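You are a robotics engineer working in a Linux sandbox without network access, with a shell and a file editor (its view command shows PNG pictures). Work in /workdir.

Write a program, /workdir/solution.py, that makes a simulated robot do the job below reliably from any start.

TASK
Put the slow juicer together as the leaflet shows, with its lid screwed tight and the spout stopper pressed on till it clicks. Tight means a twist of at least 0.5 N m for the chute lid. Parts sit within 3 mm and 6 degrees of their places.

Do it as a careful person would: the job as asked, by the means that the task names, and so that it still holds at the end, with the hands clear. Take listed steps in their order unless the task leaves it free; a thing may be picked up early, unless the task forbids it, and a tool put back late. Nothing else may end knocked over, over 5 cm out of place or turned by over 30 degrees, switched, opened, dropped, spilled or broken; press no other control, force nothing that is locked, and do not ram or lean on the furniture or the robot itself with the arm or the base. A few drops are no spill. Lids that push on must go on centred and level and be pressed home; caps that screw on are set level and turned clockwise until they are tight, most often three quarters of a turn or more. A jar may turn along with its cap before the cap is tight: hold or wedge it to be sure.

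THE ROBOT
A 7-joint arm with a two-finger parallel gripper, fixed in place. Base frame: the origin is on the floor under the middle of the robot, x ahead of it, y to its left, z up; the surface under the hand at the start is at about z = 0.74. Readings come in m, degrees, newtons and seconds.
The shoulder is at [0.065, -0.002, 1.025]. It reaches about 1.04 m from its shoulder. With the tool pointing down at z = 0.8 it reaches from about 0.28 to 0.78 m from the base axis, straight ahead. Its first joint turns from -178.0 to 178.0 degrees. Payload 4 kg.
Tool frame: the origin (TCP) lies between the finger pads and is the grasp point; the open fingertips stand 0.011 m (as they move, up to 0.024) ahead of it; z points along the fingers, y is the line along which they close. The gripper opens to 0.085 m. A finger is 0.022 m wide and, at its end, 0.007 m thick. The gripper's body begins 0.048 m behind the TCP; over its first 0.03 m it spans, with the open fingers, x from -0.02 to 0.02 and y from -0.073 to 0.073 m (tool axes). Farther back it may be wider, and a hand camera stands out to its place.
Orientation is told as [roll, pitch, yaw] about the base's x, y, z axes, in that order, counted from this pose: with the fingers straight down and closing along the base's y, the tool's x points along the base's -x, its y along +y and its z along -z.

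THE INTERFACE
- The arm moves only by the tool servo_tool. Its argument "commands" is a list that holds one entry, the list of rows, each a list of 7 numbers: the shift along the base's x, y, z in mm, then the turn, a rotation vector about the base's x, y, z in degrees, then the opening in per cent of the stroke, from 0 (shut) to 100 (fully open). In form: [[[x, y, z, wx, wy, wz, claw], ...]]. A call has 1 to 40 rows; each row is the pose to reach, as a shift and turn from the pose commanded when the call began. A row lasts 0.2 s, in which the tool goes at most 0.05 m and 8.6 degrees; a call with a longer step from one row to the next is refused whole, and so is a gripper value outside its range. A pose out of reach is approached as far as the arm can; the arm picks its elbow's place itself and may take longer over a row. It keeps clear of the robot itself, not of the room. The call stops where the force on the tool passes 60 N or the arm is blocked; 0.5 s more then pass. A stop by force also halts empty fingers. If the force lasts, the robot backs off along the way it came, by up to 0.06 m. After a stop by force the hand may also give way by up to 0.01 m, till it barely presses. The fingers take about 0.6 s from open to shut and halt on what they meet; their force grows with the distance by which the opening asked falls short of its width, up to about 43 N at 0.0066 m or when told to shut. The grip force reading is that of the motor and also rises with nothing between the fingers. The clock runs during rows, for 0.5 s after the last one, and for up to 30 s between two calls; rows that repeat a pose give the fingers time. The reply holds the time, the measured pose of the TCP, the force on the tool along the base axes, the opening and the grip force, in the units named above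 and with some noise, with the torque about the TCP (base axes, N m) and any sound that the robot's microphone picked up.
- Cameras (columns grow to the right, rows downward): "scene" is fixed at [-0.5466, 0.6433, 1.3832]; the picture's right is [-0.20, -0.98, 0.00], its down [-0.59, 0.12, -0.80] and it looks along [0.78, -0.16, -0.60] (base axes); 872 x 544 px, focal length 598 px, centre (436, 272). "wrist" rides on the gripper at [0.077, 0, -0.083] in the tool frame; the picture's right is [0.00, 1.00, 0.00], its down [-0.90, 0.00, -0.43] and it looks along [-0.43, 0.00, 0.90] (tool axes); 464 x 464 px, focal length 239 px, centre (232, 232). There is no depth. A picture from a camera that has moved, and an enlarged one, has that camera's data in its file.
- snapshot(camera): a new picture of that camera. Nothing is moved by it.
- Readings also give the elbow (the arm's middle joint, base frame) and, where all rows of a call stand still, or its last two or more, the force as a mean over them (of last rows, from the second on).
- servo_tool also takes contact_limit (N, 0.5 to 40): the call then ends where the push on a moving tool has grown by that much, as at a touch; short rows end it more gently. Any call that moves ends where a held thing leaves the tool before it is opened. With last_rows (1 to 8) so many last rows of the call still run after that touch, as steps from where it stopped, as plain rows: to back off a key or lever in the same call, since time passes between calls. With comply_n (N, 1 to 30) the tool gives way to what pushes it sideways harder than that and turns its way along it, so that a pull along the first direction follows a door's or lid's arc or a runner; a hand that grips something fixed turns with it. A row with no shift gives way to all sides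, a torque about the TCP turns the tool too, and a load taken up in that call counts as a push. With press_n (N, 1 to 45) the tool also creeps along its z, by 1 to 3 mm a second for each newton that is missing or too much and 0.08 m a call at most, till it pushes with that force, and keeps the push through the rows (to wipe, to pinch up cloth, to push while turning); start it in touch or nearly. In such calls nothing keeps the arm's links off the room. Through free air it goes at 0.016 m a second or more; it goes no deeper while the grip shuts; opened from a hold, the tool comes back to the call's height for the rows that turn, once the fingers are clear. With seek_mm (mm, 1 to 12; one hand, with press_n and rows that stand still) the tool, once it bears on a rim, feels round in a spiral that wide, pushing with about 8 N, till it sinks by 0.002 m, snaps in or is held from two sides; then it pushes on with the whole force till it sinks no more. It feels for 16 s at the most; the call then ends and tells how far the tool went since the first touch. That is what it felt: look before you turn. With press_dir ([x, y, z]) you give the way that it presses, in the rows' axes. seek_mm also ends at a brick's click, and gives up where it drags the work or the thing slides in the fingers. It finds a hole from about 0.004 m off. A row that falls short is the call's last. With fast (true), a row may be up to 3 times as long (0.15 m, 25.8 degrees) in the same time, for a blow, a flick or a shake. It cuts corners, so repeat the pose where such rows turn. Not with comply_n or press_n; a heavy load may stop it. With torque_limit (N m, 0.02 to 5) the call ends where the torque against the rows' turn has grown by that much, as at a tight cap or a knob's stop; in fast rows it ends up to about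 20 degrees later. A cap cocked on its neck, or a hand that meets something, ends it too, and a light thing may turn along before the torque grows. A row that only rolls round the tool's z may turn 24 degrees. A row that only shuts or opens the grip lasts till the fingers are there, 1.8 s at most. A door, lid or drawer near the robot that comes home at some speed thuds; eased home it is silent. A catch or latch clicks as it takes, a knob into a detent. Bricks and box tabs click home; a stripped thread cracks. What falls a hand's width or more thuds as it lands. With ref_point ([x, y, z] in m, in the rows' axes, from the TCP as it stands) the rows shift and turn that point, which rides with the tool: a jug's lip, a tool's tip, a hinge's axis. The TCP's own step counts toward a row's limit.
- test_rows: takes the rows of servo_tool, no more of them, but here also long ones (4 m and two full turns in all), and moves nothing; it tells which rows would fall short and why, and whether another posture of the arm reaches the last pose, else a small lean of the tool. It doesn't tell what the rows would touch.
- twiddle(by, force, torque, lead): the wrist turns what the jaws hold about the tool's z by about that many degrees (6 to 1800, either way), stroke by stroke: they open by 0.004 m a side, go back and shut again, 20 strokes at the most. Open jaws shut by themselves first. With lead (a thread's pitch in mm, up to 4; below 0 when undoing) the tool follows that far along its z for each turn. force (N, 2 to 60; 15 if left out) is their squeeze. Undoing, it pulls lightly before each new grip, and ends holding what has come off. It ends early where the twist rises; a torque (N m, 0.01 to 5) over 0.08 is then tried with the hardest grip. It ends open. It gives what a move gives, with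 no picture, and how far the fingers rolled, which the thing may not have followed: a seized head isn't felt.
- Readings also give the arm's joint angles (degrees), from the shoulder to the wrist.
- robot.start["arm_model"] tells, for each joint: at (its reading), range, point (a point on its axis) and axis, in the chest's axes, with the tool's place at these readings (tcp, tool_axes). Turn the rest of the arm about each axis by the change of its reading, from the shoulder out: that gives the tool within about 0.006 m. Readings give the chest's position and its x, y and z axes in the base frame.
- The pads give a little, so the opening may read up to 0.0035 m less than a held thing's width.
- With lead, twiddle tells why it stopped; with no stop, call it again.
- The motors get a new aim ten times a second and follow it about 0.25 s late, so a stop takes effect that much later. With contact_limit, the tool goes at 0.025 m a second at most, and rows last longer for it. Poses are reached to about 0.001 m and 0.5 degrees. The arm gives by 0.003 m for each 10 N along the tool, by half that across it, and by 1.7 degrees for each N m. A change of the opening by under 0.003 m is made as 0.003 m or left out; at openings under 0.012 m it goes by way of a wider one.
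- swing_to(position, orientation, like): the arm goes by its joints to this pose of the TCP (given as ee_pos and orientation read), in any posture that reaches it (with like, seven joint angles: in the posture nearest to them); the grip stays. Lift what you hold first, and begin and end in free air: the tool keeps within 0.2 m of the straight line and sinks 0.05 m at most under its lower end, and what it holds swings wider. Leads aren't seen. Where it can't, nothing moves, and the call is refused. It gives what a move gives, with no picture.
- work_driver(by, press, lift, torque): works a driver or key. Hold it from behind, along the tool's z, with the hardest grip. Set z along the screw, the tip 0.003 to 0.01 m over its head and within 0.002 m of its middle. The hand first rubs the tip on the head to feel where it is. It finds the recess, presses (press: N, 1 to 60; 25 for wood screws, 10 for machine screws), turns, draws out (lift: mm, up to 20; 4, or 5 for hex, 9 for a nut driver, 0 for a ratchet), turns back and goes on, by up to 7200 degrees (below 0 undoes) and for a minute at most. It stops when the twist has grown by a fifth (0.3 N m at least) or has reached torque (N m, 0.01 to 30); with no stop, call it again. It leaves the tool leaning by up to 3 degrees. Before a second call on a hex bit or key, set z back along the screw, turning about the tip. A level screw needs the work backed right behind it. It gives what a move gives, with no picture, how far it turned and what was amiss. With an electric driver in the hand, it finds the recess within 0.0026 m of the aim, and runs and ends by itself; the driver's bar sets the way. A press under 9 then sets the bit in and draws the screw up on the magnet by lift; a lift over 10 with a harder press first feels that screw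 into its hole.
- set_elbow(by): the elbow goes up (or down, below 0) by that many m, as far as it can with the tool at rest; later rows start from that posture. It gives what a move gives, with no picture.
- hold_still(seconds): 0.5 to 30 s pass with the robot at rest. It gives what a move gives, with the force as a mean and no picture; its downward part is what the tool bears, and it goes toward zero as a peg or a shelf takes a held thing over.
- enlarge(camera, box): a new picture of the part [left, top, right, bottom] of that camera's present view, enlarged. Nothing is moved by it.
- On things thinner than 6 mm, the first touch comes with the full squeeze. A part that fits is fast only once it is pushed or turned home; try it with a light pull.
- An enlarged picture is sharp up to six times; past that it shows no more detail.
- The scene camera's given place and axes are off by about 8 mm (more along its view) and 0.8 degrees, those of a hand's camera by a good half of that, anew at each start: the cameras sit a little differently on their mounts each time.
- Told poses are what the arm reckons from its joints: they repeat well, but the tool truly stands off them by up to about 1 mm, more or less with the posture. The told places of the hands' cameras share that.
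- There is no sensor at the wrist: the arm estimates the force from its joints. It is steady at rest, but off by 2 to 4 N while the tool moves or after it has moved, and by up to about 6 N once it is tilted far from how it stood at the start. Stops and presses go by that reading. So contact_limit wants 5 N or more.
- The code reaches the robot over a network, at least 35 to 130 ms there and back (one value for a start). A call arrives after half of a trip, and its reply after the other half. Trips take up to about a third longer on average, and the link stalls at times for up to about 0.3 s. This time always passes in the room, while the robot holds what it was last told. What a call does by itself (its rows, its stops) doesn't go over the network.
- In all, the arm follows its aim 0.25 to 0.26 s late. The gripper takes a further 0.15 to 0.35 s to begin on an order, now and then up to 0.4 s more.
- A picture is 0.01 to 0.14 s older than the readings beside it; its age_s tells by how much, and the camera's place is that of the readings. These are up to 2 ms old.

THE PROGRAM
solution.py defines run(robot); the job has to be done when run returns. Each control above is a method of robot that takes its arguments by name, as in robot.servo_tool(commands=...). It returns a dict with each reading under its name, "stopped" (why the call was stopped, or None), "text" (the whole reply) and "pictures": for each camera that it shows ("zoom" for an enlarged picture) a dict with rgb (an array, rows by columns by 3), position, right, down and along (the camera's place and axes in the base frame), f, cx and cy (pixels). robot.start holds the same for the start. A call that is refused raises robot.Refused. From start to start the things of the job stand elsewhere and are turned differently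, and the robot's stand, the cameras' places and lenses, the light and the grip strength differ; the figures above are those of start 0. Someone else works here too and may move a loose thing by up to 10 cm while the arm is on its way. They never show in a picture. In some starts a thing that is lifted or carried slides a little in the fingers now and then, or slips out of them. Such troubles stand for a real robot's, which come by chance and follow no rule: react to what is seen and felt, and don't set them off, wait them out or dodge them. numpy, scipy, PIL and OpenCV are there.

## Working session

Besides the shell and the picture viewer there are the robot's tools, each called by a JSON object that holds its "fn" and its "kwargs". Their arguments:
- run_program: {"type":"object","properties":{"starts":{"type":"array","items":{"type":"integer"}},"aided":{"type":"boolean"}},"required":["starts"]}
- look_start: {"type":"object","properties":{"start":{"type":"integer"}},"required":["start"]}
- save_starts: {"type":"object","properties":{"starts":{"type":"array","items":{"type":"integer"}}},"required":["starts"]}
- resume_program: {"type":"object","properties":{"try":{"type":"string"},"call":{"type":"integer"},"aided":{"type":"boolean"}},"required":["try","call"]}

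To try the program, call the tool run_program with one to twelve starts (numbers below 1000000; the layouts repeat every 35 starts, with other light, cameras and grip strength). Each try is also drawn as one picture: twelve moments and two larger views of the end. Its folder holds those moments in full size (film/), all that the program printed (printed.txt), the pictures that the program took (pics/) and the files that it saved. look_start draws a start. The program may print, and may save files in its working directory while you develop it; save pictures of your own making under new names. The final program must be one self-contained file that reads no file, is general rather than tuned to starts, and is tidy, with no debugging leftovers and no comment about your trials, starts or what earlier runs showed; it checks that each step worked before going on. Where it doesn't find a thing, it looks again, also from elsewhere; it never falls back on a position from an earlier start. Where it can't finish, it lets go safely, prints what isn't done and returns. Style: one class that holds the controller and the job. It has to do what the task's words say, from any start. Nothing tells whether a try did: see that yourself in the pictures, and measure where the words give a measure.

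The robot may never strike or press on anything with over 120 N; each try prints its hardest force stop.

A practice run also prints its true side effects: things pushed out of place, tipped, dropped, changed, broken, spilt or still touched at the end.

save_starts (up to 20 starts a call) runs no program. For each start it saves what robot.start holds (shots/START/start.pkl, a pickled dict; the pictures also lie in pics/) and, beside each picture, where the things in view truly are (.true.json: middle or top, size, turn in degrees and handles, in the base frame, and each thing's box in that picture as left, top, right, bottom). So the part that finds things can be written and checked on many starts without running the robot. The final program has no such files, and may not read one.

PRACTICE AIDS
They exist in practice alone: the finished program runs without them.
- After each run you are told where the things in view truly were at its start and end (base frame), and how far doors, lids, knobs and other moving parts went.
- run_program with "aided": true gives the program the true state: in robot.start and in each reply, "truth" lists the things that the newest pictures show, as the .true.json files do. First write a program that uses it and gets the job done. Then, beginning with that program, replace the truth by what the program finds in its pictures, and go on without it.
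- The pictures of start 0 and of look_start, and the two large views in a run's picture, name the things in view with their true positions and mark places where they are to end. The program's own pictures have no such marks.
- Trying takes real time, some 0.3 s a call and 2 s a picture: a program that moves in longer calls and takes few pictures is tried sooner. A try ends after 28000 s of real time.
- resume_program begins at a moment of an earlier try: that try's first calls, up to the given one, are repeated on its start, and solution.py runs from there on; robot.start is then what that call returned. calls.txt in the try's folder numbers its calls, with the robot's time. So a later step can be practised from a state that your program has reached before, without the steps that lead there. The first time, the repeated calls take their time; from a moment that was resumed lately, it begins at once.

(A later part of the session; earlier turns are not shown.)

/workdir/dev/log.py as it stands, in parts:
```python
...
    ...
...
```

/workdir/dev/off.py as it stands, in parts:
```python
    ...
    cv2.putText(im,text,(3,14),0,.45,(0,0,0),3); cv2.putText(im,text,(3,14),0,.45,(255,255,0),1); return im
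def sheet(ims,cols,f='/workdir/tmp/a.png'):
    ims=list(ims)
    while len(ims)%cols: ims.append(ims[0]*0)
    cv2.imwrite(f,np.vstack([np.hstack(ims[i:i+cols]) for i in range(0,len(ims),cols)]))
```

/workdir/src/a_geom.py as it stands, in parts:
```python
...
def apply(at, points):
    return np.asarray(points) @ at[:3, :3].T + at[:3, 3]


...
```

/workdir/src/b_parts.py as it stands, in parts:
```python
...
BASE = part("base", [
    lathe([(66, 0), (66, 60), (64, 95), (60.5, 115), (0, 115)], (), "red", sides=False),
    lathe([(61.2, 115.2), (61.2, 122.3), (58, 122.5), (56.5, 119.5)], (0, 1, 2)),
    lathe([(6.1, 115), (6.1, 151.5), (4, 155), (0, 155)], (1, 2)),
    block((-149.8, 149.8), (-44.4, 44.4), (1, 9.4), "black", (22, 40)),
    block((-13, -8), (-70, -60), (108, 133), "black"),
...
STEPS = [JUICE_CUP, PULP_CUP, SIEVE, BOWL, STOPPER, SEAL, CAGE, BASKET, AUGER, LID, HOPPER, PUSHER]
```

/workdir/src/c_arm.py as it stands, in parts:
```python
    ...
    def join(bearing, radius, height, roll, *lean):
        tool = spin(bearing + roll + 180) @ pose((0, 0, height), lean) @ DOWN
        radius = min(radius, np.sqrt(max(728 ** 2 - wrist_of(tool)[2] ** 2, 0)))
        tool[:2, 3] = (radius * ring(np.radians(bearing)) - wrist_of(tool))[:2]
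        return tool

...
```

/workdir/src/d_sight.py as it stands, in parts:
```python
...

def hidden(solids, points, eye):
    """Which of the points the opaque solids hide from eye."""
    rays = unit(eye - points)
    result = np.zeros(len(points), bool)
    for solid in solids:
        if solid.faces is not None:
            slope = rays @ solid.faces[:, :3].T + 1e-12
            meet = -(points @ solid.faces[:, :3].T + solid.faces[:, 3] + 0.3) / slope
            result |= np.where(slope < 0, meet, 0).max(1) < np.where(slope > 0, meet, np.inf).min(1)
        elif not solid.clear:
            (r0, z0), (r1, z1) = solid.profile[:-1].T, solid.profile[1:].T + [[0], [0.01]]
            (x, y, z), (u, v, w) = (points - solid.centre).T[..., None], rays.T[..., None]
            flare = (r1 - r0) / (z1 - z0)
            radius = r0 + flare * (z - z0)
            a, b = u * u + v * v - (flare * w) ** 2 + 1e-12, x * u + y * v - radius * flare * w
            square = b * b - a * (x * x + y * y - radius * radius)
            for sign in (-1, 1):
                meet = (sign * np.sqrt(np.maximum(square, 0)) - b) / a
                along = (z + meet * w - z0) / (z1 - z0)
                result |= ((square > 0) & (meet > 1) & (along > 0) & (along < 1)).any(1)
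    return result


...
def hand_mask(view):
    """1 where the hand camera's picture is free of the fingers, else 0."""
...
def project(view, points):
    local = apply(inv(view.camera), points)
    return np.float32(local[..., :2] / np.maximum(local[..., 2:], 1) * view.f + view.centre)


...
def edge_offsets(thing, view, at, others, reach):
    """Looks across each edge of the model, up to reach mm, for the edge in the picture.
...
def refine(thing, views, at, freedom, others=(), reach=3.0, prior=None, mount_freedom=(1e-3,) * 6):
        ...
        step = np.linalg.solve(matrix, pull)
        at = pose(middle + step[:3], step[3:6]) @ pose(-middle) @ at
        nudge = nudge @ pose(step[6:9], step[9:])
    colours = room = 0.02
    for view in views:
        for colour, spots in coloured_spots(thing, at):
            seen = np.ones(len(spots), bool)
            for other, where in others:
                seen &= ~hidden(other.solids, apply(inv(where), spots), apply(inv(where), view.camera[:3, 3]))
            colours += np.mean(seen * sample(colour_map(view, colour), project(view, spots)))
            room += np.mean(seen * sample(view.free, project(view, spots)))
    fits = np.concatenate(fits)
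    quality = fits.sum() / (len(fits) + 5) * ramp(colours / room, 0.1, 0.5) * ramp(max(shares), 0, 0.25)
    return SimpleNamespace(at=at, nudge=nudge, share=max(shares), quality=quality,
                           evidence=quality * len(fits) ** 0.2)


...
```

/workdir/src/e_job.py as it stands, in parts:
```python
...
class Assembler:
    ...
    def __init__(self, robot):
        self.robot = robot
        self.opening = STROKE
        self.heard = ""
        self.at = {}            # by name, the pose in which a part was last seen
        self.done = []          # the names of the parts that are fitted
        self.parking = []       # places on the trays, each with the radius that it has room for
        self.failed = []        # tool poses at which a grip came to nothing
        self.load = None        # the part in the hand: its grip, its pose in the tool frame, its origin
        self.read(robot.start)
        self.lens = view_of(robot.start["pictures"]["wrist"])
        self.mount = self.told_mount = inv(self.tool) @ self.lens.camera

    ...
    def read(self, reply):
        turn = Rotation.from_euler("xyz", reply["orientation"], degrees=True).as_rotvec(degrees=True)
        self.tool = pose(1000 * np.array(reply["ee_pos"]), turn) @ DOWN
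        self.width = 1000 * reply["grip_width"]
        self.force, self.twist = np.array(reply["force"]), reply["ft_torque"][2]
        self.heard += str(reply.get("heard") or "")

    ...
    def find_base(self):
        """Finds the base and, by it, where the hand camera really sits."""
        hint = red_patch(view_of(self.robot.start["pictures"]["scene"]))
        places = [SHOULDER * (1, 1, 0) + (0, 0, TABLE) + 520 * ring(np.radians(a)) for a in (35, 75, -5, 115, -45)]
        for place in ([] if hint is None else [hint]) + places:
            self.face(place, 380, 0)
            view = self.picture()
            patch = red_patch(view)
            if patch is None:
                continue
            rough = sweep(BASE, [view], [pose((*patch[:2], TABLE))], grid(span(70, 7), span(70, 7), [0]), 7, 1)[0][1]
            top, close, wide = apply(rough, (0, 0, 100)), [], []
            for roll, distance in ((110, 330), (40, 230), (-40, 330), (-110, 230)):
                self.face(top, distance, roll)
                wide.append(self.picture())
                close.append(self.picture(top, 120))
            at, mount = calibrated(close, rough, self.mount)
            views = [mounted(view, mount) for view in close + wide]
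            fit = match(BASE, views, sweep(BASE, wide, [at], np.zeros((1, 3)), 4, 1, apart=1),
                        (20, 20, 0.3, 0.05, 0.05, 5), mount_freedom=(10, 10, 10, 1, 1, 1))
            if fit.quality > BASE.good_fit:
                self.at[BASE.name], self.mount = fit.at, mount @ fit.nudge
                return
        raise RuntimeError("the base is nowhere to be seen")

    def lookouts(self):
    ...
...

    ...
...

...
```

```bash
            self.parking += [(centre, 70), ((centre + at[:3, 3]) / 2, thing.radius + 30), (at[:3, 3], thing.radius)]

    def inspect(self, thing, guess, again=True):
        """Measures a part, whichever way it lies near the guess, from two sides; False if it is not there."""
        self.at.pop(thing.name, None)
        middle, views = apply(guess, thing.middle), []
        self.at[thing.name] = guess
        for roll in sorted((-65, 65), key=lambda roll: abs(roll - roll_of(self.tool))):
            self.face(middle, 170 + thing.size, roll)
            views.append(self.close_up(thing, guess, 25))
        guesses = best_guesses(thing, views, [guess @ pose(turn=turn) for turn in grid(span(8, 4), span(8, 4), [0])],
                               grid(span(6, 2), span(6, 2), np.arange(-10, 42, 2)), 2, 3)
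        fit = match(thing, views, guesses + [(0, guess)], ANY_WAY, reach=2, others=self.others(thing))
        if fit.quality < thing.good_fit + 0.12:
            guesses = sweep(thing, views, [pose(middle) @ turned @ pose(-thing.middle) for turned in tumbles(15)],
                            grid(span(30, 5), span(30, 5), span(20, 5)), 5, 10)
            fit = match(thing, views, guesses + [(0, fit.at)], ANY_WAY, reach=4, others=self.others(thing))
        if again and fit.quality > 0.3 and norm(apply(fit.at, thing.middle) - middle) > 20:
            return self.inspect(thing, fit.at, again=False)
        if fit.quality < thing.good_fit:
            del self.at[thing.name]
            return False
        self.at[thing.name] = fit.at
        return True

    def search(self, thing, last_seen):
        """Looks for a lost part, upright or fallen, from where it was last seen outward."""
        cloud = cKDTree(self.cloud(thing))
        poses = [resting(thing, turned, (0, 0, 0)) for turned in tumbles(20)]
        step = float(np.clip(thing.size / 4, 5, 8))
        for place in sorted(self.lookouts() + [np.append(last_seen[:2], TRAY)], key=lambda p: norm(p - last_seen)):
            views = []
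            for roll in (-60, 60):
                self.face(place, 430, roll)
                views.append(self.picture())
            low = place + grid(span(300, step), span(300, step), [-2])
            high = apply(self.at[BASE.name], grid(span(150, step), span(64, step), np.arange(10, 290, 12)))
            places = np.vstack([low[in_reach(low)], high[cloud.query(high)[0] < thing.radius / 2 + 6]])
            places = places[cloud.query(places + (0, 0, min(thing.middle[2], thing.radius)))[0] > 5]
            guesses = [refine(thing, views, at, ANY_WAY, self.others(thing), step)
                       for _, at in sweep(thing, views, poses, places, step, 8, apart=20)]
            for guess in sorted(guesses, key=lambda fit: -fit.quality)[:3]:
                if guess.quality > 0.15 and self.inspect(thing, guess.at):
                    return
        raise RuntimeError(f"the {thing.name} is nowhere to be seen")

    def locate(self, thing, guess):
        if guess is None or not self.inspect(thing, guess):
            self.search(thing, (self.at[BASE.name] if guess is None else guess)[:3, 3])

    def watch_neighbours(self, thing):
        """Makes sure that the loose parts round this one still stand where they were seen."""
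        view = self.picture()
        for other, at in self.others(thing):
            if other is BASE or other.name in self.done or norm((at - self.tool)[:2, 3]) > 260:
                continue
            fit = refine(other, [view], at, STANDING, self.others(other), reach=2)
            if fit.quality > 0.4 and fit.share > 0.5:
                continue
            around = grid(span(110, 5), span(110, 5), [0])
            around = np.append(at[:2, 3], TRAY) + around[norm(around, axis=1) > 12]
            if self.spot([other], view, around, 0.15) and norm((self.at[other.name] - at)[:2, 3]) > 6:
                raise InterruptedError(f"the {other.name} has moved")

    def watch_base(self):
        """Makes sure, over the load, that the base still stands where it was seen."""
        at, carried = self.at[BASE.name], [(self.load.thing, self.tool @ self.load.held)]
        fit = refine(BASE, [self.picture()], at, STANDING, self.others(BASE) + carried)
        if fit.share > 0.25 and (fit.quality < 0.2 or norm((fit.at - at)[:2, 3]) > 3):
            del self.at[BASE.name]
            raise InterruptedError("the base has moved")

    def measure_load(self):
        """Sees how the load sits in the fingers; gives how far it is from where it was thought to be."""
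        thing, held = self.load.thing, self.load.held
        view = self.close_up(thing, self.tool @ held, 30)
        view.tool = np.eye(4)
        views, pads = [mounted(view, self.mount)], (0, 0, tip_ahead(self.width) - 8)
        for scale in (1, 3):
            turns = scale * grid(span(3, 3), span(12, 3), span(4, 4) if self.load.grip.radius else [0])
            guesses = best_guesses(thing, views, [swung(held, pads, turn) for turn in turns],
                                   scale * grid(span(10.5, 1.5), span(1.5, 1.5), span(10.5, 1.5)), 1.5 * scale, 4)
            fit = match(thing, views, guesses + [(0, held)], scale * np.array(IN_HAND), reach=1 + scale, prior=held)
            if fit.quality > thing.good_fit - 0.04:
                self.load.held = fit.at
                return norm(apply(fit.at - held, thing.skin), axis=1).mean()
        raise InterruptedError(f"the {thing.name} is not to be made out in the fingers")

    # ---- planning

    def seat_of(self, thing):
        host = self.at[thing.seat.host.name]
        x, y, _ = apply(host, (thing.seat.x, 0, TABLE + thing.seat.entry - host[2, 3]))
        return pose((x, y, TABLE + thing.seat.z), (0, 0, yaw_of(self.at[BASE.name])))

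    def seated(self, thing, proud=2.6, tilt=5.0):
        """Whether a part was last seen in its place, standing out by no more than proud."""
        off = inv(self.seat_of(thing)) @ self.at[thing.name]
        x, y, z = apply(off, thing.middle) - thing.middle
        return (np.hypot(x, y) < 2.6 and -5 < z < proud and tilt_of(off) < tilt
                and not (thing.keyed and abs(yaw_of(off)) > 5))

    def stopovers(self, thing, hold, places):
        """Poses, each with its cost, in which to set a part down as near to upright as the hold allows."""
        lean, axis = tilt_of(hold @ DOWN), unit(np.cross(hold[:3, 2], (0, 0, -1)))
        tilts = {max(0, lean - tool_lean) for tool_lean in (60, 50, 40, 30)}
        return [(25 + tilt / 5 + 10 * (tilt > 20) + rank, pose(place, (0, 0, yaw)) @ down)
                for tilt in tilts if tilt <= max(0, tilt_of(self.at[thing.name]) - 40)
                for down in [resting(thing, pose(turn=tilt * axis), (0, 0, 0))]
                for rank, place in enumerate(places) for yaw in range(0, 360, 20)]

    def plan(self, thing, to_seat=True):
        """The easiest way to grip a part and take it to its seat or, failing that, to a stopover."""
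        at, cloud = self.at[thing.name], self.cloud(thing)
        if thing is SEAL and tilt_of(at) > 90:
            at = at @ swung(np.eye(4), thing.middle, (180, 0, 0))
        self.at[thing.name], obstacles, level = at, cKDTree(cloud), heading(at[2, :3])
        room = [(min(norm(cloud[:, :2] - place[:2], axis=1).min() - thing.size, radius - thing.radius + 1), place)
                for place, radius in self.parking if tilt_of(at) > 10 or norm(place - at[:3, 3]) > 50]
        places = [place for gap, place in sorted(room, key=lambda entry: -entry[0]) if gap > 0][:3]
        seats = [(0, self.seat_of(thing) @ spin(yaw)) for yaw in range(0, 360, 10)] if to_seat else []
        if to_seat and thing.keyed:
            on_base = norm((at - seats[0][1])[:2, 3]) < 20
            seats = seats[:1] + [(12 + 20 * on_base, seats[0][1] @ spin(yaw)) for yaw in (45, -45, 135, -135, 180)]

        def effort(tool, opening, rise):
            cost = max(strain(tool), strain(raised(tool, rise)), strain(drawn_back(tool, 40)))
            return cost if np.isinf(cost) else cost + crowding(tool, opening, obstacles)

        best = SimpleNamespace(cost=100, hold=None)
        for lean, index, flip in sorted(grid(span(170, 5), range(len(thing.grips)), (0, 180)), key=lambda c: abs(c[0])):
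            grip, extra = thing.grips[int(index)], min(abs(lean), 40 + abs(lean) / 10) / 4
            if not grip.leans[0] <= abs(lean) <= grip.leans[1] or (flip and not grip.radius) or extra > best.cost:
                continue
            holds = [hold_on(thing, grip, at, level + yaw, flip, lean) for yaw in range(0, 360, 10)]
            picks = sorted(((extra + effort(at @ hold, grip.opening, max(25, OVER_PARTS - at[2, 3]))
                             + sum(8 for tool in self.failed if norm((tool - at @ hold) * (50, 50, 50, 1)) < 25), hold)
                            for hold in holds if hold is not None), key=lambda pick: pick[0])
            for cost, hold in picks if thing.keyed else picks[:1]:
                goals = (seats if index == 0 else []) + (self.stopovers(thing, hold, places) if cost + 25 < best.cost else [])
                for detour, goal in goals:
                    on_seat = any(goal is seat for _, seat in seats)
                    drop, rise = (thing.seat.drop, thing.seat.entry - thing.seat.z + 25) if on_seat else (0, 100)
                    if cost + detour < best.cost:
                        total = cost + detour + effort(raised(goal, drop) @ hold, grip.release, rise - drop)
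                        if total < best.cost:
                            best = SimpleNamespace(cost=total, thing=thing, grip=grip, hold=hold, goal=goal, on_seat=on_seat)
        return None if best.hold is None else best

    # ---- handling

    def pick(self, thing, grip, hold):
        """Goes down round a part in stages, looking again at each, and takes it."""
        self.opening, views, clear = grip.opening, [], grip.bite + 24
        self.failed.append(self.at[thing.name] @ hold)
        over = drawn_back(self.at[thing.name] @ hold, clear)
        self.travel(raised(over, max(15, OVER_PARTS + 30 - over[2, 3])))
        for back in (clear, 0, None):
            at, others = self.at[thing.name], self.others(thing)
            freedom = STANDING if tilt_of(at) < 2 else ANY_WAY
            views.append(self.close_up(thing, at))
            guesses = best_guesses(thing, views[-1:], [at], grid(span(8, 2), span(8, 2), [0]), 2, 2)
            fit = match(thing, views[-1:], guesses + [(0, at)], STANDING, others=others)
            if fit.quality < thing.good_fit - 0.08 or (back is None and norm((fit.at - at)[:3, 3]) > 4):
                raise InterruptedError(f"the {thing.name} has moved")
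            at = self.at[thing.name] = refine(thing, views, fit.at, freedom, others, reach=2).at
            self.watch_neighbours(thing)
            if back is not None:
                goal = drawn_back(at @ hold, back)
                self.move(goal, contact_limit=TOUCH)
                if norm((self.tool - goal)[:3, 3]) > 5:
                    raise InterruptedError(f"the way to the {thing.name} is blocked")
        self.fingers(0)
        if not max(grip.width - 6, grip.width / 3) < self.width < grip.width + 8:
            self.fingers(grip.opening)
            raise InterruptedError(f"the fingers missed the {thing.name}")
        self.failed.pop()
        self.load = SimpleNamespace(thing=thing, grip=grip, held=inv(self.tool) @ at, origin=self.at.pop(thing.name),
                                    least_width=max(self.width / 3, self.width - 10))
        self.move(raised(self.tool, 15))

    def lower(self, goal, clearance, push=TOUCH):
        """Lines the load up over a pose and lowers it till it touches; gives the height of its foot."""
        for _ in range(4):
            self.move(raised(goal, clearance) @ inv(self.load.held))
            if self.measure_load() < 1:
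                break
        self.move(raised(goal, clearance - 3) @ inv(self.load.held))
        self.move(raised(goal, -3) @ inv(self.load.held), contact_limit=push)
        return (self.tool @ self.load.held)[2, 3] - TABLE

    def release(self):
        load, self.load = self.load, None
        self.at[load.thing.name] = self.tool @ load.held
        self.fingers(load.grip.release)
        self.move(drawn_back(self.tool, load.grip.bite + 25))

    def put(self, thing, goal, on_seat):
        """Carries the load to a pose and lets it go there."""
        seat = thing.seat
        drop, entry = (seat.drop, seat.entry - seat.z) if on_seat else (0, 12)
        self.travel(raised(goal, entry + 25) @ inv(self.load.held))
        self.measure_load()
        if on_seat:
            self.watch_base()
        for aside in ((0, 0), (1.5, 0), (-1.5, 0), (0, 1.5), (0, -1.5)):
            foot = self.lower(pose((*aside, drop)) @ goal, entry - drop + 8, 30 if thing is SEAL and on_seat else TOUCH)
            if not on_seat or foot < seat.caught:
                self.release()
                self.at[thing.name] = self.at[thing.name] if thing is SEAL else goal
                return
        raise InterruptedError(f"the {thing.name} does not go in")

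    def transfer(self, thing):
        """Takes a part to its seat or to a stopover; a loose part that is in the way is moved first."""
        loose = sorted((entry for entry in self.others(thing) if entry[0].name not in self.done + [BASE.name]),
                       key=lambda entry: norm((entry[1] - self.at[thing.name])[:2, 3]) - entry[0].radius)
        plan = self.plan(thing) or (loose and self.plan(loose[0][0], to_seat=False))
        if not plan:
            raise RuntimeError(f"the {thing.name} lies where the hand cannot take it")
        self.heard = ""
        self.pick(plan.thing, plan.grip, plan.hold)
        self.put(plan.thing, plan.goal, plan.on_seat)

    def fingertips_over(self, point, yaws, opening=0):
        """Brings the ends of the fingers to just over a point, as upright as the arm's reach allows."""
        obstacles, choices, outward = cKDTree(self.cloud()), [], heading(point - SHOULDER)
        for yaw, lean in grid(yaws, range(0, 40, 2)):
            tool = hand_over(point + min(7, lean) * ring(np.radians(outward)), yaw - outward, lean)
            tool = raised(drawn_back(tool, tip_ahead(opening)), 3 + lean / 6)
            choices.append((lean / 2 + strain(raised(tool, 25)) + crowding(raised(tool, 12), opening, obstacles), tool))
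        tool, self.opening = min(choices, key=lambda choice: choice[0])[1], opening
        self.travel(raised(tool, 25))
        self.move(tool, contact_limit=TOUCH)

    def click_stopper(self):
        """Presses the stopper down and towards the bowl, which a straight push would tip, till it clicks."""
        bowl = spin(yaw_of(self.at[BOWL.name]))[:3, :3]
        if "snap" not in self.heard:
            top = apply(self.at[STOPPER.name], (0, 0, STOPPER.height))
            self.fingertips_over(top - 3 * bowl[:, 0], yaw_of(bowl) + np.array([0, 180]))
            idle, moved = self.force, np.zeros(3)
            for _ in range(30):
                along, across, up = (self.force - idle) @ bowl
                if "snap" in self.heard or up > 48 or self.tool[2, 3] - tip_ahead(0) < top[2] - 12:
                    break
                inward = 0.6 * (up + 3) * (up > 2) + along
                step = bowl @ (np.clip(0.7 * inward, -3, 4), np.clip(0.6 * across, -2, 2), -2.2)
                moved += step
                self.servo([(*step, 0, 0, 0)])
            self.servo([(*(-moved * share), 0, 0, 0) for share in (0.25, 0.5, 0.75, 1)])
            self.move(raised(self.tool, 30))
        return "snap" in self.heard

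    def press_seal(self):
        """Pushes the seal down the shaft with a finger on either side of it."""
        top = np.append(self.at[BASE.name][:2, 3], max(self.at[SEAL.name][2, 3] + SEAL.height, TABLE + BASE.height))
        self.fingertips_over(top, range(0, 360, 20), opening=16)
        self.servo(np.zeros((14, 6)), press_n=34)
        foot = self.tool[2, 3] - tip_ahead(self.width) - SEAL.height
        self.move(raised(self.tool, 90))
        if foot > TABLE + SEAL.seat.z + 2.5:
            return False
        self.at[SEAL.name] = self.seat_of(SEAL)
        return True

    def screw_lid(self):
        """Turns the lid clockwise by its chute until the twist is well past tight."""
        for _ in range(4):
            self.opening = LID.grips[0].opening
            tool = hand_over(apply(self.at[LID.name], (0, 0, 68)), 115)
            self.travel(raised(tool, 40))
            if not self.move(tool, contact_limit=TOUCH):
                raise InterruptedError("the way to the lid's chute is blocked")
            self.fingers(0)
            slack = self.twist
            loose = self.servo([(0, 0, 0, 0, 0, -6 * i) for i in range(1, 34)], press_n=8, torque_limit=0.5)
            twists = [self.twist - slack]
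            while not loose and len(twists) < 10 and twists[-1] < FIRMLY_TIGHT:
                self.servo([(0, 0, -0.1, 0, 0, -4)])
                twists.append(self.twist - slack)
            self.fingers(LID.grips[0].release)
            self.move(raised(self.tool, 50))
            if not loose:
                return max(twists) > TIGHT
        return False

    # ---- the steps

    def fit(self, thing):
        """Brings a part to its seat, makes it fast there and sees that it sits right."""
        fasten = {STOPPER.name: self.click_stopper, SEAL.name: self.press_seal, LID.name: self.screw_lid}.get(thing.name)
        fast = not fasten
        for attempt in range(ATTEMPTS):
            try:
                if BASE.name not in self.at:
                    self.find_base()
                if attempt == 0 and thing.seat.host is BOWL and self.done[-1] != BOWL.name:
                    self.locate(BOWL, self.at[BOWL.name])
                if attempt > 0 or thing.name not in self.at:
                    self.locate(thing, self.at.get(thing.name))
                if fast and self.seated(thing):
                    return
                if fasten and self.seated(thing, proud=thing.seat.caught - thing.seat.z, tilt=12):
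                    fast = fasten()
                else:
                    fast = not fasten
                    self.transfer(thing)
            except InterruptedError as setback:
                print(f"Trying again: {setback}.")
                self.back_off()
        raise RuntimeError(f"the {thing.name} could not be fitted")

    def run(self):
        try:
            self.find_base()
            self.survey()
            for thing in STEPS:
                self.fit(thing)
                self.done.append(thing.name)
            print("The juicer is put together.")
        except (RuntimeError, InterruptedError, self.robot.Refused) as reason:
            print(f"Stopped: {reason}. Not fitted:", ", ".join(t.name for t in STEPS if t.name not in self.done))
            self.back_off()


def run(robot):
    Assembler(robot).run()
E
cat > dev/build.sh <<'E'
#!/bin/bash
# build.sh final|log
cd /workdir; cat src/[a-e]_*.py > dev/built.py
if [ "$1" = final ]; then cp dev/built.py solution.py; else cat dev/built.py dev/log.py > solution.py; [ -n "$2" ] && cat dev/$2.py >> solution.py; fi
python3 -m py_compile solution.py && wc -l solution.py
E
chmod +x dev/build.sh
cat > dev/log.py <<'E'


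# ======== development logging
import pickle, time, traceback
np.set_printoptions(precision=1, suppress=True, linewidth=200)
TN={'base':'juicer base','bowl':'juicer bowl','auger':'pressing auger','hopper':'feed hopper','pusher':'fruit pusher'}
LOG=SimpleNamespace(truth={},clock=0,shots=[],job=None,fits=[],last=None)
class Spy:
    def __init__(s,r): s.r=r; s.start=r.start; s.Refused=r.Refused; s.note(r.start)
    def note(s,r):
        for t in r.get('truth') or []:
            o=LOG.truth.get(t['name']); j=LOG.job
            if o and j and norm(np.subtract(o['centre'],t['centre']))>.005 and TN.get(j.current,j.current)!=t['name']: print('   TRUE MOVE',t['name'],1e3*np.subtract(t['centre'],o['centre']),t['tilt'],t['yaw']-o['yaw'])
            LOG.truth[t['name']]=t
        LOG.clock=r.get('clock',LOG.clock)
        if 'joint angles' in r: LOG.last=r
        if r.get('heard'): print('   heard',r['heard'],LOG.clock)
        if r.get('stopped') and 'asked' not in r['stopped']: print('   STOP',r['stopped'],LOG.clock,1e3*np.array(r['ee_pos']),r['joint angles'])
        return r
    def __getattr__(s,n): return lambda **k: s.note(getattr(s.r,n)(**k))
def err(p,at):
    t=LOG.truth.get(TN.get(p.name,p.name))
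    c=apply(at,(0,{'bowl':-7,'base':-2}.get(p.name,0),p.height/2))
    if not t: return f'at {c} t{tilt_of(at):.0f}'
    return f"e{c-1e3*np.array(t['centre'])} t{tilt_of(at):.0f}/{t['tilt']}"+(f" y{wrapped(yaw_of(at)-t['yaw']):.0f}" if p.keyed else '')
_match=match
def match(thing,views,guesses,freedom,**k):
    f=_match(thing,views,guesses,freedom,**k); who=traceback.extract_stack(limit=2)[0].name
    if who=='calibrated': return f
    at=f.at if who!='measure_load' else LOG.job.tool@f.at
    LOG.fits.append(dict(name=thing.name,at=f.at,who=who,q=f.quality,views=[(v.n,v.tool,v.camera) for v in views],others=[(o.name,a) for o,a in k.get('others',())]))
    print(f'    #{len(LOG.fits)-1} {who} {thing.name} q{f.quality:.2f} s{f.share:.1f}',err(thing,at)); return f
class Dev(Assembler):
    current=None
    def picture(s,*a):
        v=super().picture(*a); v.n=len(LOG.shots); LOG.shots.append(dict(png=cv2.imencode('.jpg',np.uint8(v.image+.5),[cv2.IMWRITE_JPEG_QUALITY,96])[1],f=v.f,centre=v.centre,tool=v.tool,camera=v.camera,opening=v.opening,truth=dict(LOG.truth),at=dict(s.at),who=[f.name for f in traceback.extract_stack(limit=3)[:2]])); return v
    def plan(s,thing,**k):
        t=time.process_time(); p=super().plan(thing,**k)
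        if p: a,b=s.at[thing.name]@p.hold,p.goal@p.hold; print(f'  plan {thing.name} cost {p.cost:.1f} z{p.grip.z} lean {tilt_of(p.hold@DOWN):.0f} tool {tilt_of(a@DOWN):.0f}/{tilt_of(b@DOWN):.0f} roll {roll_of(a):.0f}/{roll_of(b):.0f} seat {p.on_seat} tilt {tilt_of(p.goal):.0f} {time.process_time()-t:.1f}s')
        else: print('  NO PLAN',thing.name)
        return p
    def lower(s,*a):
        f=super().lower(*a); print(f'  lowered {s.load.thing.name} {f-s.load.thing.seat.z:.1f} F{s.force}'); return f
    def seated(s,thing,**k):
        r=super().seated(thing,**k); off=inv(s.seat_of(thing))@s.at[thing.name]
        if norm(off[:3,3])<80: print('  seated',thing.name,r,apply(off,thing.middle)-thing.middle,f't{tilt_of(off):.1f}',k or '')
        return r
    def fit(s,thing):
        s.current=thing.name; print(thing.name.upper(),LOG.clock); super().fit(thing)
    def search(s,thing,last):
        print('  SEARCH',thing.name,last,LOG.clock); super().search(thing,last)
    def servo(s,rows,**k):
        r=super().servo(rows,**k); who=traceback.extract_stack(limit=2)[0].name
        if who in('screw_lid','press_seal','click_stopper'): print(f'     {who} z{s.tool[2,3]-740:.1f} roll {roll_of(s.tool):.0f} F{s.force} T{s.twist:.2f}')
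        return r
def report():
    T=LOG.truth
    if not T: return
    g=lambda p:T[TN.get(p.name,p.name)]
    def fr(p): t=g(p); return pose((*np.array(t['centre'][:2])*1e3,0),(0,0,t['yaw']))@pose((0,{'base':2,'bowl':7}.get(p.name,0),0))
    o=[];bad=[]
    for p in STEPS:
        t=g(p); d=norm((fr(p)[:3,3]-apply(fr(p.seat.host),(p.seat.x,0,0)))[:2]); z=t['foot_top_z'][0]*1e3-740-p.seat.z
        o.append(f"{p.name.split()[-1][:4]} {d:.1f}/{z:.0f}/{t['tilt']}")
        if np.hypot(d,z)>3.2 or t['tilt']>5: bad.append(p.name)
    print('TRUE',*o,'| BAD' if bad else '| OK',*bad)
def run(robot,job=None):
    LOG.job=j=Dev(Spy(robot))
    try: (job or Dev.run)(j)
    except Exception: print('CRASH',traceback.format_exc())
    finally:
        if LOG.truth: j.robot.snapshot(camera='scene'); j.robot.snapshot(camera='wrist')
        report(); print('END',LOG.clock,len(LOG.shots),'%.0f'%time.process_time()); pickle.dump((LOG.shots,LOG.fits,j.mount),open('log.pkl','wb')); print('\n'*3+' '*3000)
E
dev/build.sh log
```

```text
1247 solution.py
```

{"fn": "run_program", "kwargs": {"starts": [0], "aided": true}}

```text
start 0: the program ran to its end; ended at 859 s after 543 calls; force stops 0; side effects: none; picture: runs/022_start0/film.png
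truly, at the start (base frame, m): juicer base middle [0.235, 0.514, 0.817], turned 27.0 degrees; juice cup middle [-0.053, 0.732, 0.786], turned -44.0 degrees; pulp cup middle [-0.122, 0.664, 0.786], turned -44.0 degrees; foam sieve middle [-0.009, 0.545, 0.756], turned -44.0 degrees; juicer bowl middle [0.075, 0.751, 0.781], turned -44.0 degrees; shaft seal middle [-0.068, 0.602, 0.75], turned -44.0 degrees; wiper cage middle [0.523, 0.226, 0.773], turned -61.0 degrees; strainer basket middle [0.403, 0.319, 0.777], turned -61.0 degrees; pressing auger middle [0.375, 0.218, 0.774], turned -61.0 degrees; feed hopper middle [0.053, 0.618, 0.764], turned -44.0 degrees; fruit pusher middle [0.432, 0.153, 0.792], turned -61.0 degrees; spout stopper middle [-0.033, 0.649, 0.753], turned -44.0 degrees; chute lid middle [0.526, 0.375, 0.784], turned -61.0 degrees
truly, at the end (base frame, m): juicer base middle [0.235, 0.514, 0.817], turned 27.0 degrees; juice cup middle [0.138, 0.467, 0.792], turned -57.0 degrees; pulp cup middle [0.331, 0.566, 0.792], turned -87.0 degrees; foam sieve middle [0.138, 0.466, 0.831], turned -85.0 degrees; juicer bowl middle [0.074, 0.753, 0.781], turned -44.0 degrees; shaft seal middle [-0.068, 0.602, 0.75], turned -44.0 degrees; wiper cage middle [0.523, 0.226, 0.773], turned -61.0 degrees; strainer basket middle [0.403, 0.319, 0.777], turned -61.0 degrees; pressing auger middle [0.375, 0.218, 0.774], turned -61.0 degrees; feed hopper middle [0.053, 0.618, 0.764], turned -44.0 degrees; fruit pusher middle [0.432, 0.153, 0.792], turned -61.0 degrees; spout stopper middle [-0.033, 0.649, 0.753], turned -44.0 degrees; chute lid middle [0.526, 0.375, 0.784], turned -61.0 degrees; juicer bowl tray middle [0.015, 0.687, 0.748], turned -44.0 degrees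; juicer leaflet middle [0.505, 0.757, 0.873], turned -55.0 degrees; napkin middle [-0.075, 1.066, 0.758], its own corners [[-0.067, 1.008, 0.74], [-0.151, 1.022, 0.755], [-0.126, 1.158, 0.741], [0.085, 1.071, 0.741]], 32% lying open
```

```bash
cd /workdir && ls runs | tail -2 && head -100 runs/022_start0/printed.txt | cut -c1-170; grep -E "END|TRUE|Stopped" runs/022_start0/printed.txt | cut -c1-250
```

```text
021_start0
022_start0
    #0 find_base base q0.62 s1.0 e[0.1 0.2 0.5] t0/0 y0
    #1 spot strainer basket q0.73 s1.0 e[-1.2  0.6  0.2] t0/0
    #2 spot wiper cage q0.70 s1.0 e[-0.2  0.5 -0.3] t0/0
    #3 spot chute lid q0.62 s1.0 e[-0.4  0.5 -1.8] t0/0
    #4 spot pusher q0.63 s1.0 e[-0.7 -1.6 -2. ] t1/0
    #5 spot auger q0.66 s1.0 e[-0.5  0.1 -0.4] t0/0
    #6 spot pulp cup q0.19 s1.0 e[ 391.2 -511.5    1.1] t0/0
    #7 spot spout stopper q0.82 s1.0 e[ 0.   0.6 -0.7] t0/0
    #8 spot foam sieve q0.75 s1.0 e[-0.1 -0.2 -0.4] t0/0
    #9 spot shaft seal q0.80 s1.0 e[ 0.1  0.2 -0.8] t0/0
    #10 spot pulp cup q0.82 s1.0 e[-0.6  0.   0.9] t0/0
    #11 spot hopper q0.75 s1.0 e[ 0.1  0.6 -0.7] t0/0
    #12 spot juice cup q0.64 s1.0 e[-0.3  0.3  0.5] t0/0
    #13 spot bowl q0.53 s1.0 e[ 1.5 -0.7 -0.1] t0/0 y-1
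JUICE CUP 32.9
  plan juice cup cost 3.8 z75 lean 15 tool 15/15 roll -3/-20 seat True tilt 0 0.1s
    #14 pick juice cup q0.14 s1.0 e[-28.5   6.9   0.8] t0/0
Trying again: the juice cup has moved.
    #15 inspect juice cup q0.18 s1.0 e[-14.8   0.5  21. ] t10/0
    #16 inspect juice cup q0.60 s1.0 e[ 0.1 -0.5  0.9] t0/0
    #17 inspect juice cup q0.60 s1.0 e[ 0.1 -0.3  0.5] t0/0
  plan juice cup cost 3.3 z75 lean 10 tool 10/10 roll -25/-23 seat True tilt 0 0.1s
    #18 pick juice cup q0.68 s1.0 e[-0.  -0.6  1.1] t0/0
    #19 pick juice cup q0.66 s1.0 e[ 0.2 -0.6  0.9] t0/0
    #20 pick juice cup q0.67 s1.0 e[ 0.2 -0.4  1.3] t0/0
    #21 measure_load juice cup q0.67 s0.8 e[-0.1  0.2  0.3] t0/0
    #22 measure_load juice cup q0.65 s0.8 e[0.1 0.3 0.4] t0/0
  lowered juice cup 1.0 F[-1.2  0.8  1.2]
    #23 inspect juice cup q0.70 s1.0 e[-0.1 -0.4  0.6] t0/0
  seated juice cup True [-0.2  0.2  0.4] t0.2 
PULP CUP 92.1
  plan pulp cup cost 1.3 z75 lean 5 tool 5/5 roll -5/-7 seat True tilt 0 0.1s
    #24 pick pulp cup q0.76 s1.0 e[-0.4 -0.   0.9] t0/0
    #25 pick pulp cup q0.77 s1.0 e[-0.5 -0.2  0.6] t0/0
    #26 pick pulp cup q0.78 s1.0 e[-0.4 -0.2  1. ] t0/0
    #27 measure_load pulp cup q0.78 s0.7 e[-0.4  0.6  0.9] t0/0
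    #28 measure_load pulp cup q0.77 s0.7 e[0.  0.4 0.2] t0/0
  lowered pulp cup 1.0 F[-1.  -0.8  7.2]
    #29 inspect pulp cup q0.78 s1.0 e[ 0.  -0.4  0.3] t0/0
  seated pulp cup True [ 0.8 -0.2  0.1] t0.1 
FOAM SIEVE 126.0
  plan foam sieve cost 0.1 z20 lean 0 tool 0/0 roll -5/-31 seat True tilt 0 0.0s
    #30 pick foam sieve q0.80 s1.0 e[-0.6 -0.2 -0. ] t0/0
    #31 pick foam sieve q0.83 s1.0 e[-0.8  0.   0.4] t0/0
    #32 pick foam sieve q0.83 s1.0 e[-0.5  0.   0.5] t0/0
    #33 measure_load foam sieve q0.70 s0.8 e[-0.3  0.   0.4] t0/0
    #34 measure_load foam sieve q0.71 s0.8 e[0.2 0.5 0.1] t0/0
  lowered foam sieve 6.7 F[-0.2 -1.6  6.3]
    #35 inspect foam sieve q0.75 s1.0 e[ 0.4  0.4 -0.1] t0/0
  seated foam sieve True [ 0.2 -0.4 -0.1] t0.2 
BOWL 157.6
  plan bowl cost 3.0 z64 lean 10 tool 10/10 roll -43/54 seat True tilt 0 0.1s
    #36 pick bowl q0.52 s0.8 e[ 0.8 -1.5  0.7] t0/0 y-0
    #37 pick bowl q0.49 s0.8 e[ 0.7 -1.3  1. ] t0/0 y-0
    #38 pick bowl q0.50 s0.7 e[ 0.7 -1.4  1.4] t0/0 y1
    #39 measure_load bowl q0.54 s0.6 e[0.9 0.3 1.4] t1/1 y-2
Trying again: the base has moved.
    #40 find_base base q0.54 s1.0 e[0.1 0.3 0.5] t0/0 y0
    #41 inspect bowl q0.56 s1.0 e[ 0.8 -1.4  0.8] t0/0 y-0
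  plan bowl cost 3.0 z64 lean 10 tool 10/10 roll -49/46 seat True tilt 0 0.1s
    #42 pick bowl q0.54 s0.8 e[ 0.5 -1.2  0.6] t0/0 y-0
    #43 pick bowl q0.52 s0.8 e[ 0.4 -1.4  0.8] t0/0 y-0
    #44 pick bowl q0.51 s0.7 e[ 0.7 -1.5  1.1] t0/0 y1
    #45 measure_load bowl q0.50 s0.6 e[ 0.8 -0.5 -0. ] t1/1 y1
Trying again: the base has moved.
    #46 find_base base q0.53 s1.0 e[0.2 0.2 0.5] t0/0 y0
    #47 inspect bowl q0.55 s1.0 e[ 0.6 -1.2  0.7] t0/0 y-0
  plan bowl cost 2.9 z64 lean 10 tool 10/10 roll -46/50 seat True tilt 0 0.1s
    #48 pick bowl q0.53 s0.8 e[ 0.1 -1.4  1. ] t0/0 y-0
    #49 pick bowl q0.50 s0.8 e[ 0.2 -1.1  0.6] t0/0 y-0
    #50 pick bowl q0.50 s0.7 e[ 0.3 -1.3  1.5] t0/0 y1
    #51 measure_load bowl q0.50 s0.6 e[1.1 0.2 0.8] t1/1 y2
Trying again: the base has moved.
    #52 find_base base q0.55 s1.0 e[0.2 0.3 0.5] t0/0 y0
    #53 inspect bowl q0.54 s1.0 e[ 0.9 -1.2  0.8] t0/0 y0
  plan bowl cost 3.0 z64 lean 10 tool 10/10 roll -51/47 seat True tilt 0 0.1s
    #54 pick bowl q0.54 s0.8 e[ 0.7 -1.2  1.4] t0/0 y0
    #55 pick bowl q0.53 s0.8 e[ 0.7 -1.1  0.8] t0/0 y0
    #56 pick bowl q0.52 s0.7 e[ 0.7 -1.2  1.2] t0/0 y1
    #57 measure_load bowl q0.48 s0.6 e[1.6 0.6 1.2] t0/0 y1
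Trying again: the base has moved.
    #58 find_base base q0.55 s1.0 e[0.2 0.2 0.5] t0/0 y0
    #59 inspect bowl q0.54 s1.0 e[ 0.4 -1.2  0.3] t0/0 y0
    #60 inspect bowl q0.54 s1.0 e[ 0.4 -1.2  0.3] t0/0 y0
  plan bowl cost 3.0 z64 lean 10 tool 10/10 roll -40/58 seat True tilt 0 0.1s
    #61 pick bowl q0.52 s0.9 e[ 0.  -0.6  0.6] t0/0 y0
    #62 pick bowl q0.48 s0.8 e[ 0.3 -0.6  0.6] t0/0 y1
    #63 pick bowl q0.50 s0.7 e[ 0.6 -0.7  1.3] t0/0 y1
    #64 measure_load bowl q0.52 s0.6 e[0.8 0.2 0.8] t1/1 y1
Trying again: the base has moved.
    #65 find_base base q0.54 s1.0 e[0.2 0.1 0.5] t0/0 y-0
    #66 inspect bowl q0.54 s1.0 e[ 0.5 -0.7  0.5] t0/0 y0
  plan bowl cost 3.1 z64 lean 10 tool 10/10 roll -48/51 seat True tilt 0 0.1s
    #67 pick bowl q0.52 s0.8 e[ 0.5 -0.3  0.2] t0/0 y0
    #68 pick bowl q0.51 s0.8 e[ 0.7 -0.2  0.4] t0/0 y0
    #69 pick bowl q0.53 s0.7 e[ 0.5 -0.5  1.1] t0/0 y1
    #70 measure_load bowl q0.50 s0.6 e[0.7 0.1 0.9] t1/1 y-2
Trying again: the base has moved.
    #71 find_base base q0.54 s1.0 e[0.2 0.1 0.5] t0/0 y0
    #72 inspect bowl q0.55 s1.0 e[ 0.5 -1.   0.9] t0/0 y0
Stopped: the bowl could not be fitted. Not fitted: bowl, spout stopper, shaft seal, wiper cage, strainer basket, auger, chute lid, hopper, pusher
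TRUE cup 0.3/0/0 cup 1.4/0/0 siev 1.0/0/0 bowl 287.7/-111/0 stop 177.0/-145/0 seal 314.2/-116/0 cage 693.1/-116/0 bask 151.8/-116/0 auge 329.4/-128/0 lid 588.8/-176/0 hopp 531.8/-242/0 push 599.9/-202/0 | BAD bowl spout stopper shaft seal wiper cage 
END 859.1 279 148
```

```bash
cd /workdir && cat > dev/lv.py <<'E'
# viewer of log.pkl: lv.py run item...   item: N (fit number) or pN[:name] (picture number)
import pickle,glob,sys,time
exec(compile(''.join(open(f).read() for f in sorted(glob.glob('/workdir/src/[a-e]_*.py'))),'built','exec'))
np.set_printoptions(precision=2,suppress=True,linewidth=200)
P={p.name:p for p in [BASE]+STEPS}
TN={'base':'juicer base','bowl':'juicer bowl','auger':'pressing auger','hopper':'feed hopper','pusher':'fruit pusher'}
def load(r): return pickle.load(open(sorted(glob.glob(f'/workdir/runs/{r}/log.pkl'))[-1],'rb'))
def V(s,tool=None,camera=None):
    v=SimpleNamespace(image=np.float32(cv2.imdecode(s['png'],1)),f=s['f'],centre=s['centre'],opening=s['opening'],maps={},tool=s['tool'] if tool is None else tool,camera=s['camera'] if camera is None else camera)
    v.free=hand_mask(v); return v
def draw(view,items,text='',sc=1,others=()):
    im=np.uint8(view.image[:,:,::-1]).copy()
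    im=cv2.resize(im,None,fx=sc,fy=sc,interpolation=cv2.INTER_CUBIC if sc>1 else cv2.INTER_AREA)
    for p,at in items:
        f=edge_offsets(p,view,at,[o for o in others if o[0] is not p],1.); q=f.trust/(1+(f.offsets/max(.67,2*f.blur))**2)**2
        for uv,k in zip(project(view,f.points),q): cv2.circle(im,tuple(np.int32(np.clip((uv+.5)*sc*16-8,-1e5,1e5))),14,(0,255,0) if k>.4 else (255,0,255),-1,cv2.LINE_AA,4)
    cv2.putText(im,text,(3,14),0,.45,(0,0,0),3); cv2.putText(im,text,(3,14),0,.45,(255,255,0),1); return im
def sheet(ims,cols=4,f='/workdir/tmp/a.png'):
    ims=list(ims); cols=min(cols,len(ims))
    while len(ims)%cols: ims.append(ims[0]*0)
    cv2.imwrite(f,np.vstack([np.hstack(ims[i:i+cols]) for i in range(0,len(ims),cols)]))
if __name__=='__main__':
    ims=[]
    for a in sys.argv[1:]:
        if '_' in a: S,F,m=load(a); continue
        if a[0]=='p' or a[-1]=='+':
            k=int(a[1:]) if a[0]=='p' else F[int(a.rstrip('+'))]['views'][-1][0]+a.count('+'); s=S[k]; it=[(P[n],x) for n,x in s['at'].items()]
            ims.append(draw(V(s),it,f"p{k} {s['who']}",others=it))
        else:
            f=F[int(a)]
            for n,t,c in f['views'][:4]: ims.append(draw(V(S[n],t,c),[(P[f['name']],f['at'])],f"#{a} p{n} {f['who']} {f['name']} {f['q']:.2f}",others=[(P[n],x) for n,x in f['others']]))
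    sheet(ims)
E
python3 dev/lv.py 022_start0 39 39+ 41
```

```text
(no output)
```

View /workdir/tmp/a.png

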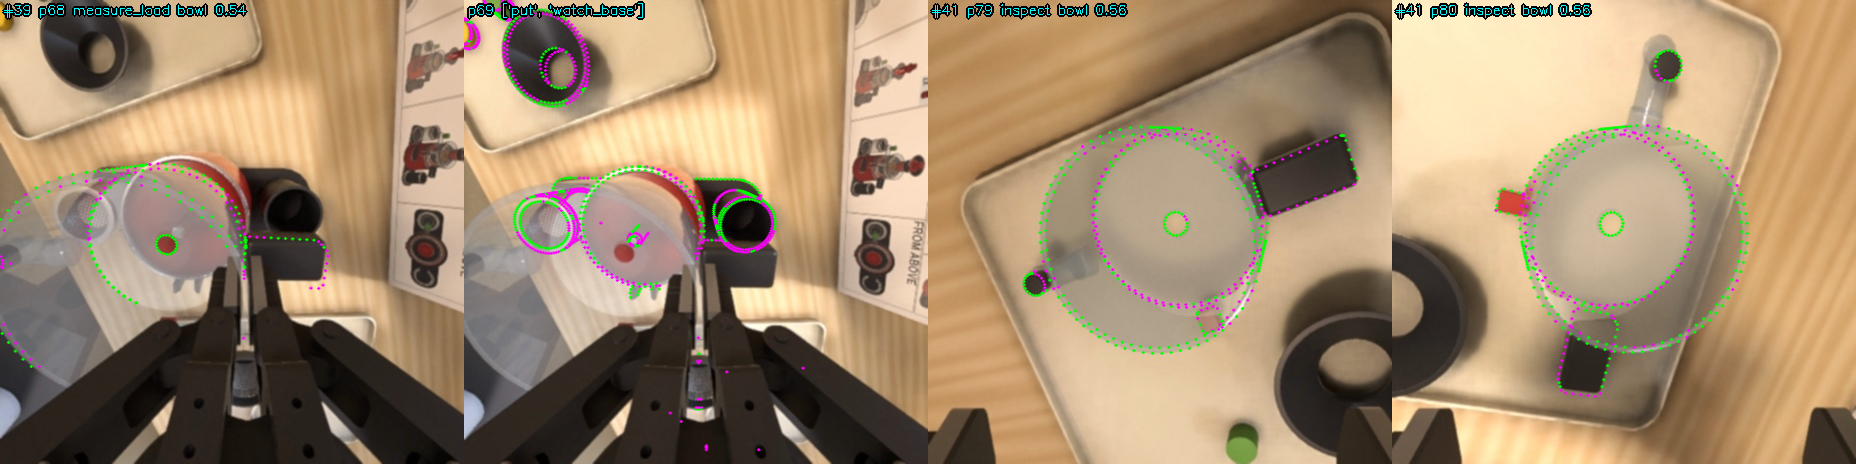

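```bash
cd /workdir && cat > dev/ed.py <<'E'
def edit(f,*pairs):
    f='/workdir/'+(f if '/' in f else 'src/'+f+'.py'); s=open(f).read()
    for a,b in zip(pairs[::2],pairs[1::2]):
        assert s.count(a)==1,(s.count(a),a)
        s=s.replace(a,b)
    open(f,'w').write(s)
def swap(f,start,end,new):
    f='/workdir/'+(f if '/' in f else 'src/'+f+'.py'); s=open(f).read(); a=s.index(start); b=s.index(end,a+1)
    open(f,'w').write(s[:a]+new+s[b:])
E
PYTHONPATH=dev python3 - <<'E'
from ed import *
edit('d_sight','''def hidden(solids, points, eye):
    """Which of the points the opaque solids hide from eye."""''','''def hidden(solids, points, eye, or_veiled=False):
    """Which of the points the opaque solids hide from eye, or the clear ones veil."""''',
"        elif not solid.clear:","        elif or_veiled or not solid.clear:",
"seen &= ~hidden(other.solids, apply(inv(where), spots), apply(inv(where), view.camera[:3, 3]))",
"seen &= ~hidden(other.solids, apply(inv(where), spots), apply(inv(where), view.camera[:3, 3]), True)")
edit('e_job','''        self.load = None        # the part''','''        self.base_doubts = 0    # how often in this step the base seemed to have moved
        self.load = None        # the part''',
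'''                self.at[BASE.name], self.mount = fit.at, mount @ fit.nudge
''','''                self.at[BASE.name], self.mount = fit.at, mount @ fit.nudge
                for thing in STEPS[:len(self.done)]:
                    self.at[thing.name] = self.seat_of(thing)
''',
"            del self.at[BASE.name]\n","            self.base_doubts += 1\n",
'''        if on_seat:
            self.watch_base()''','''        if on_seat and not self.base_doubts:
            self.watch_base()''',
'''                if BASE.name not in self.at:
                    self.find_base()''','''                if self.base_doubts == 1:
                    self.find_base()
                    self.base_doubts += 1''',
"        fast = not fasten\n        for attempt","        fast, self.base_doubts = not fasten, 0\n        for attempt",
"        self.at.pop(thing.name, None)\n        middle","        middle")
edit('dev/log.py',"class Dev(Assembler):",'''_refine=refine
def refine(thing,views,at,*a,**k):
    f=_refine(thing,views,at,*a,**k); who=traceback.extract_stack(limit=2)[0].name
    if who=='watch_base': print(f'    p{views[0].n} {who} q{f.quality:.2f} s{f.share:.1f}',(f.at-at)[:3,3])
    return f
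class Dev(Assembler):''')
E
cat > dev/sum.sh <<'E'
#!/bin/bash
for d in /workdir/runs/$1; do echo "== $(basename $d)"; grep -E "^(TRUE|END|Stopped|Trying|While|CRASH)|STOP|SEARCH|NO PLAN|TRUE MOVE|heard (thud|crack)|Error|seat False" $d/printed.txt | cut -c1-${2:-230} | uniq -c | sed 's/^ *1 //' | head -${3:-22}; done
E
chmod +x dev/sum.sh; dev/build.sh log
```

```text
1255 solution.py
```

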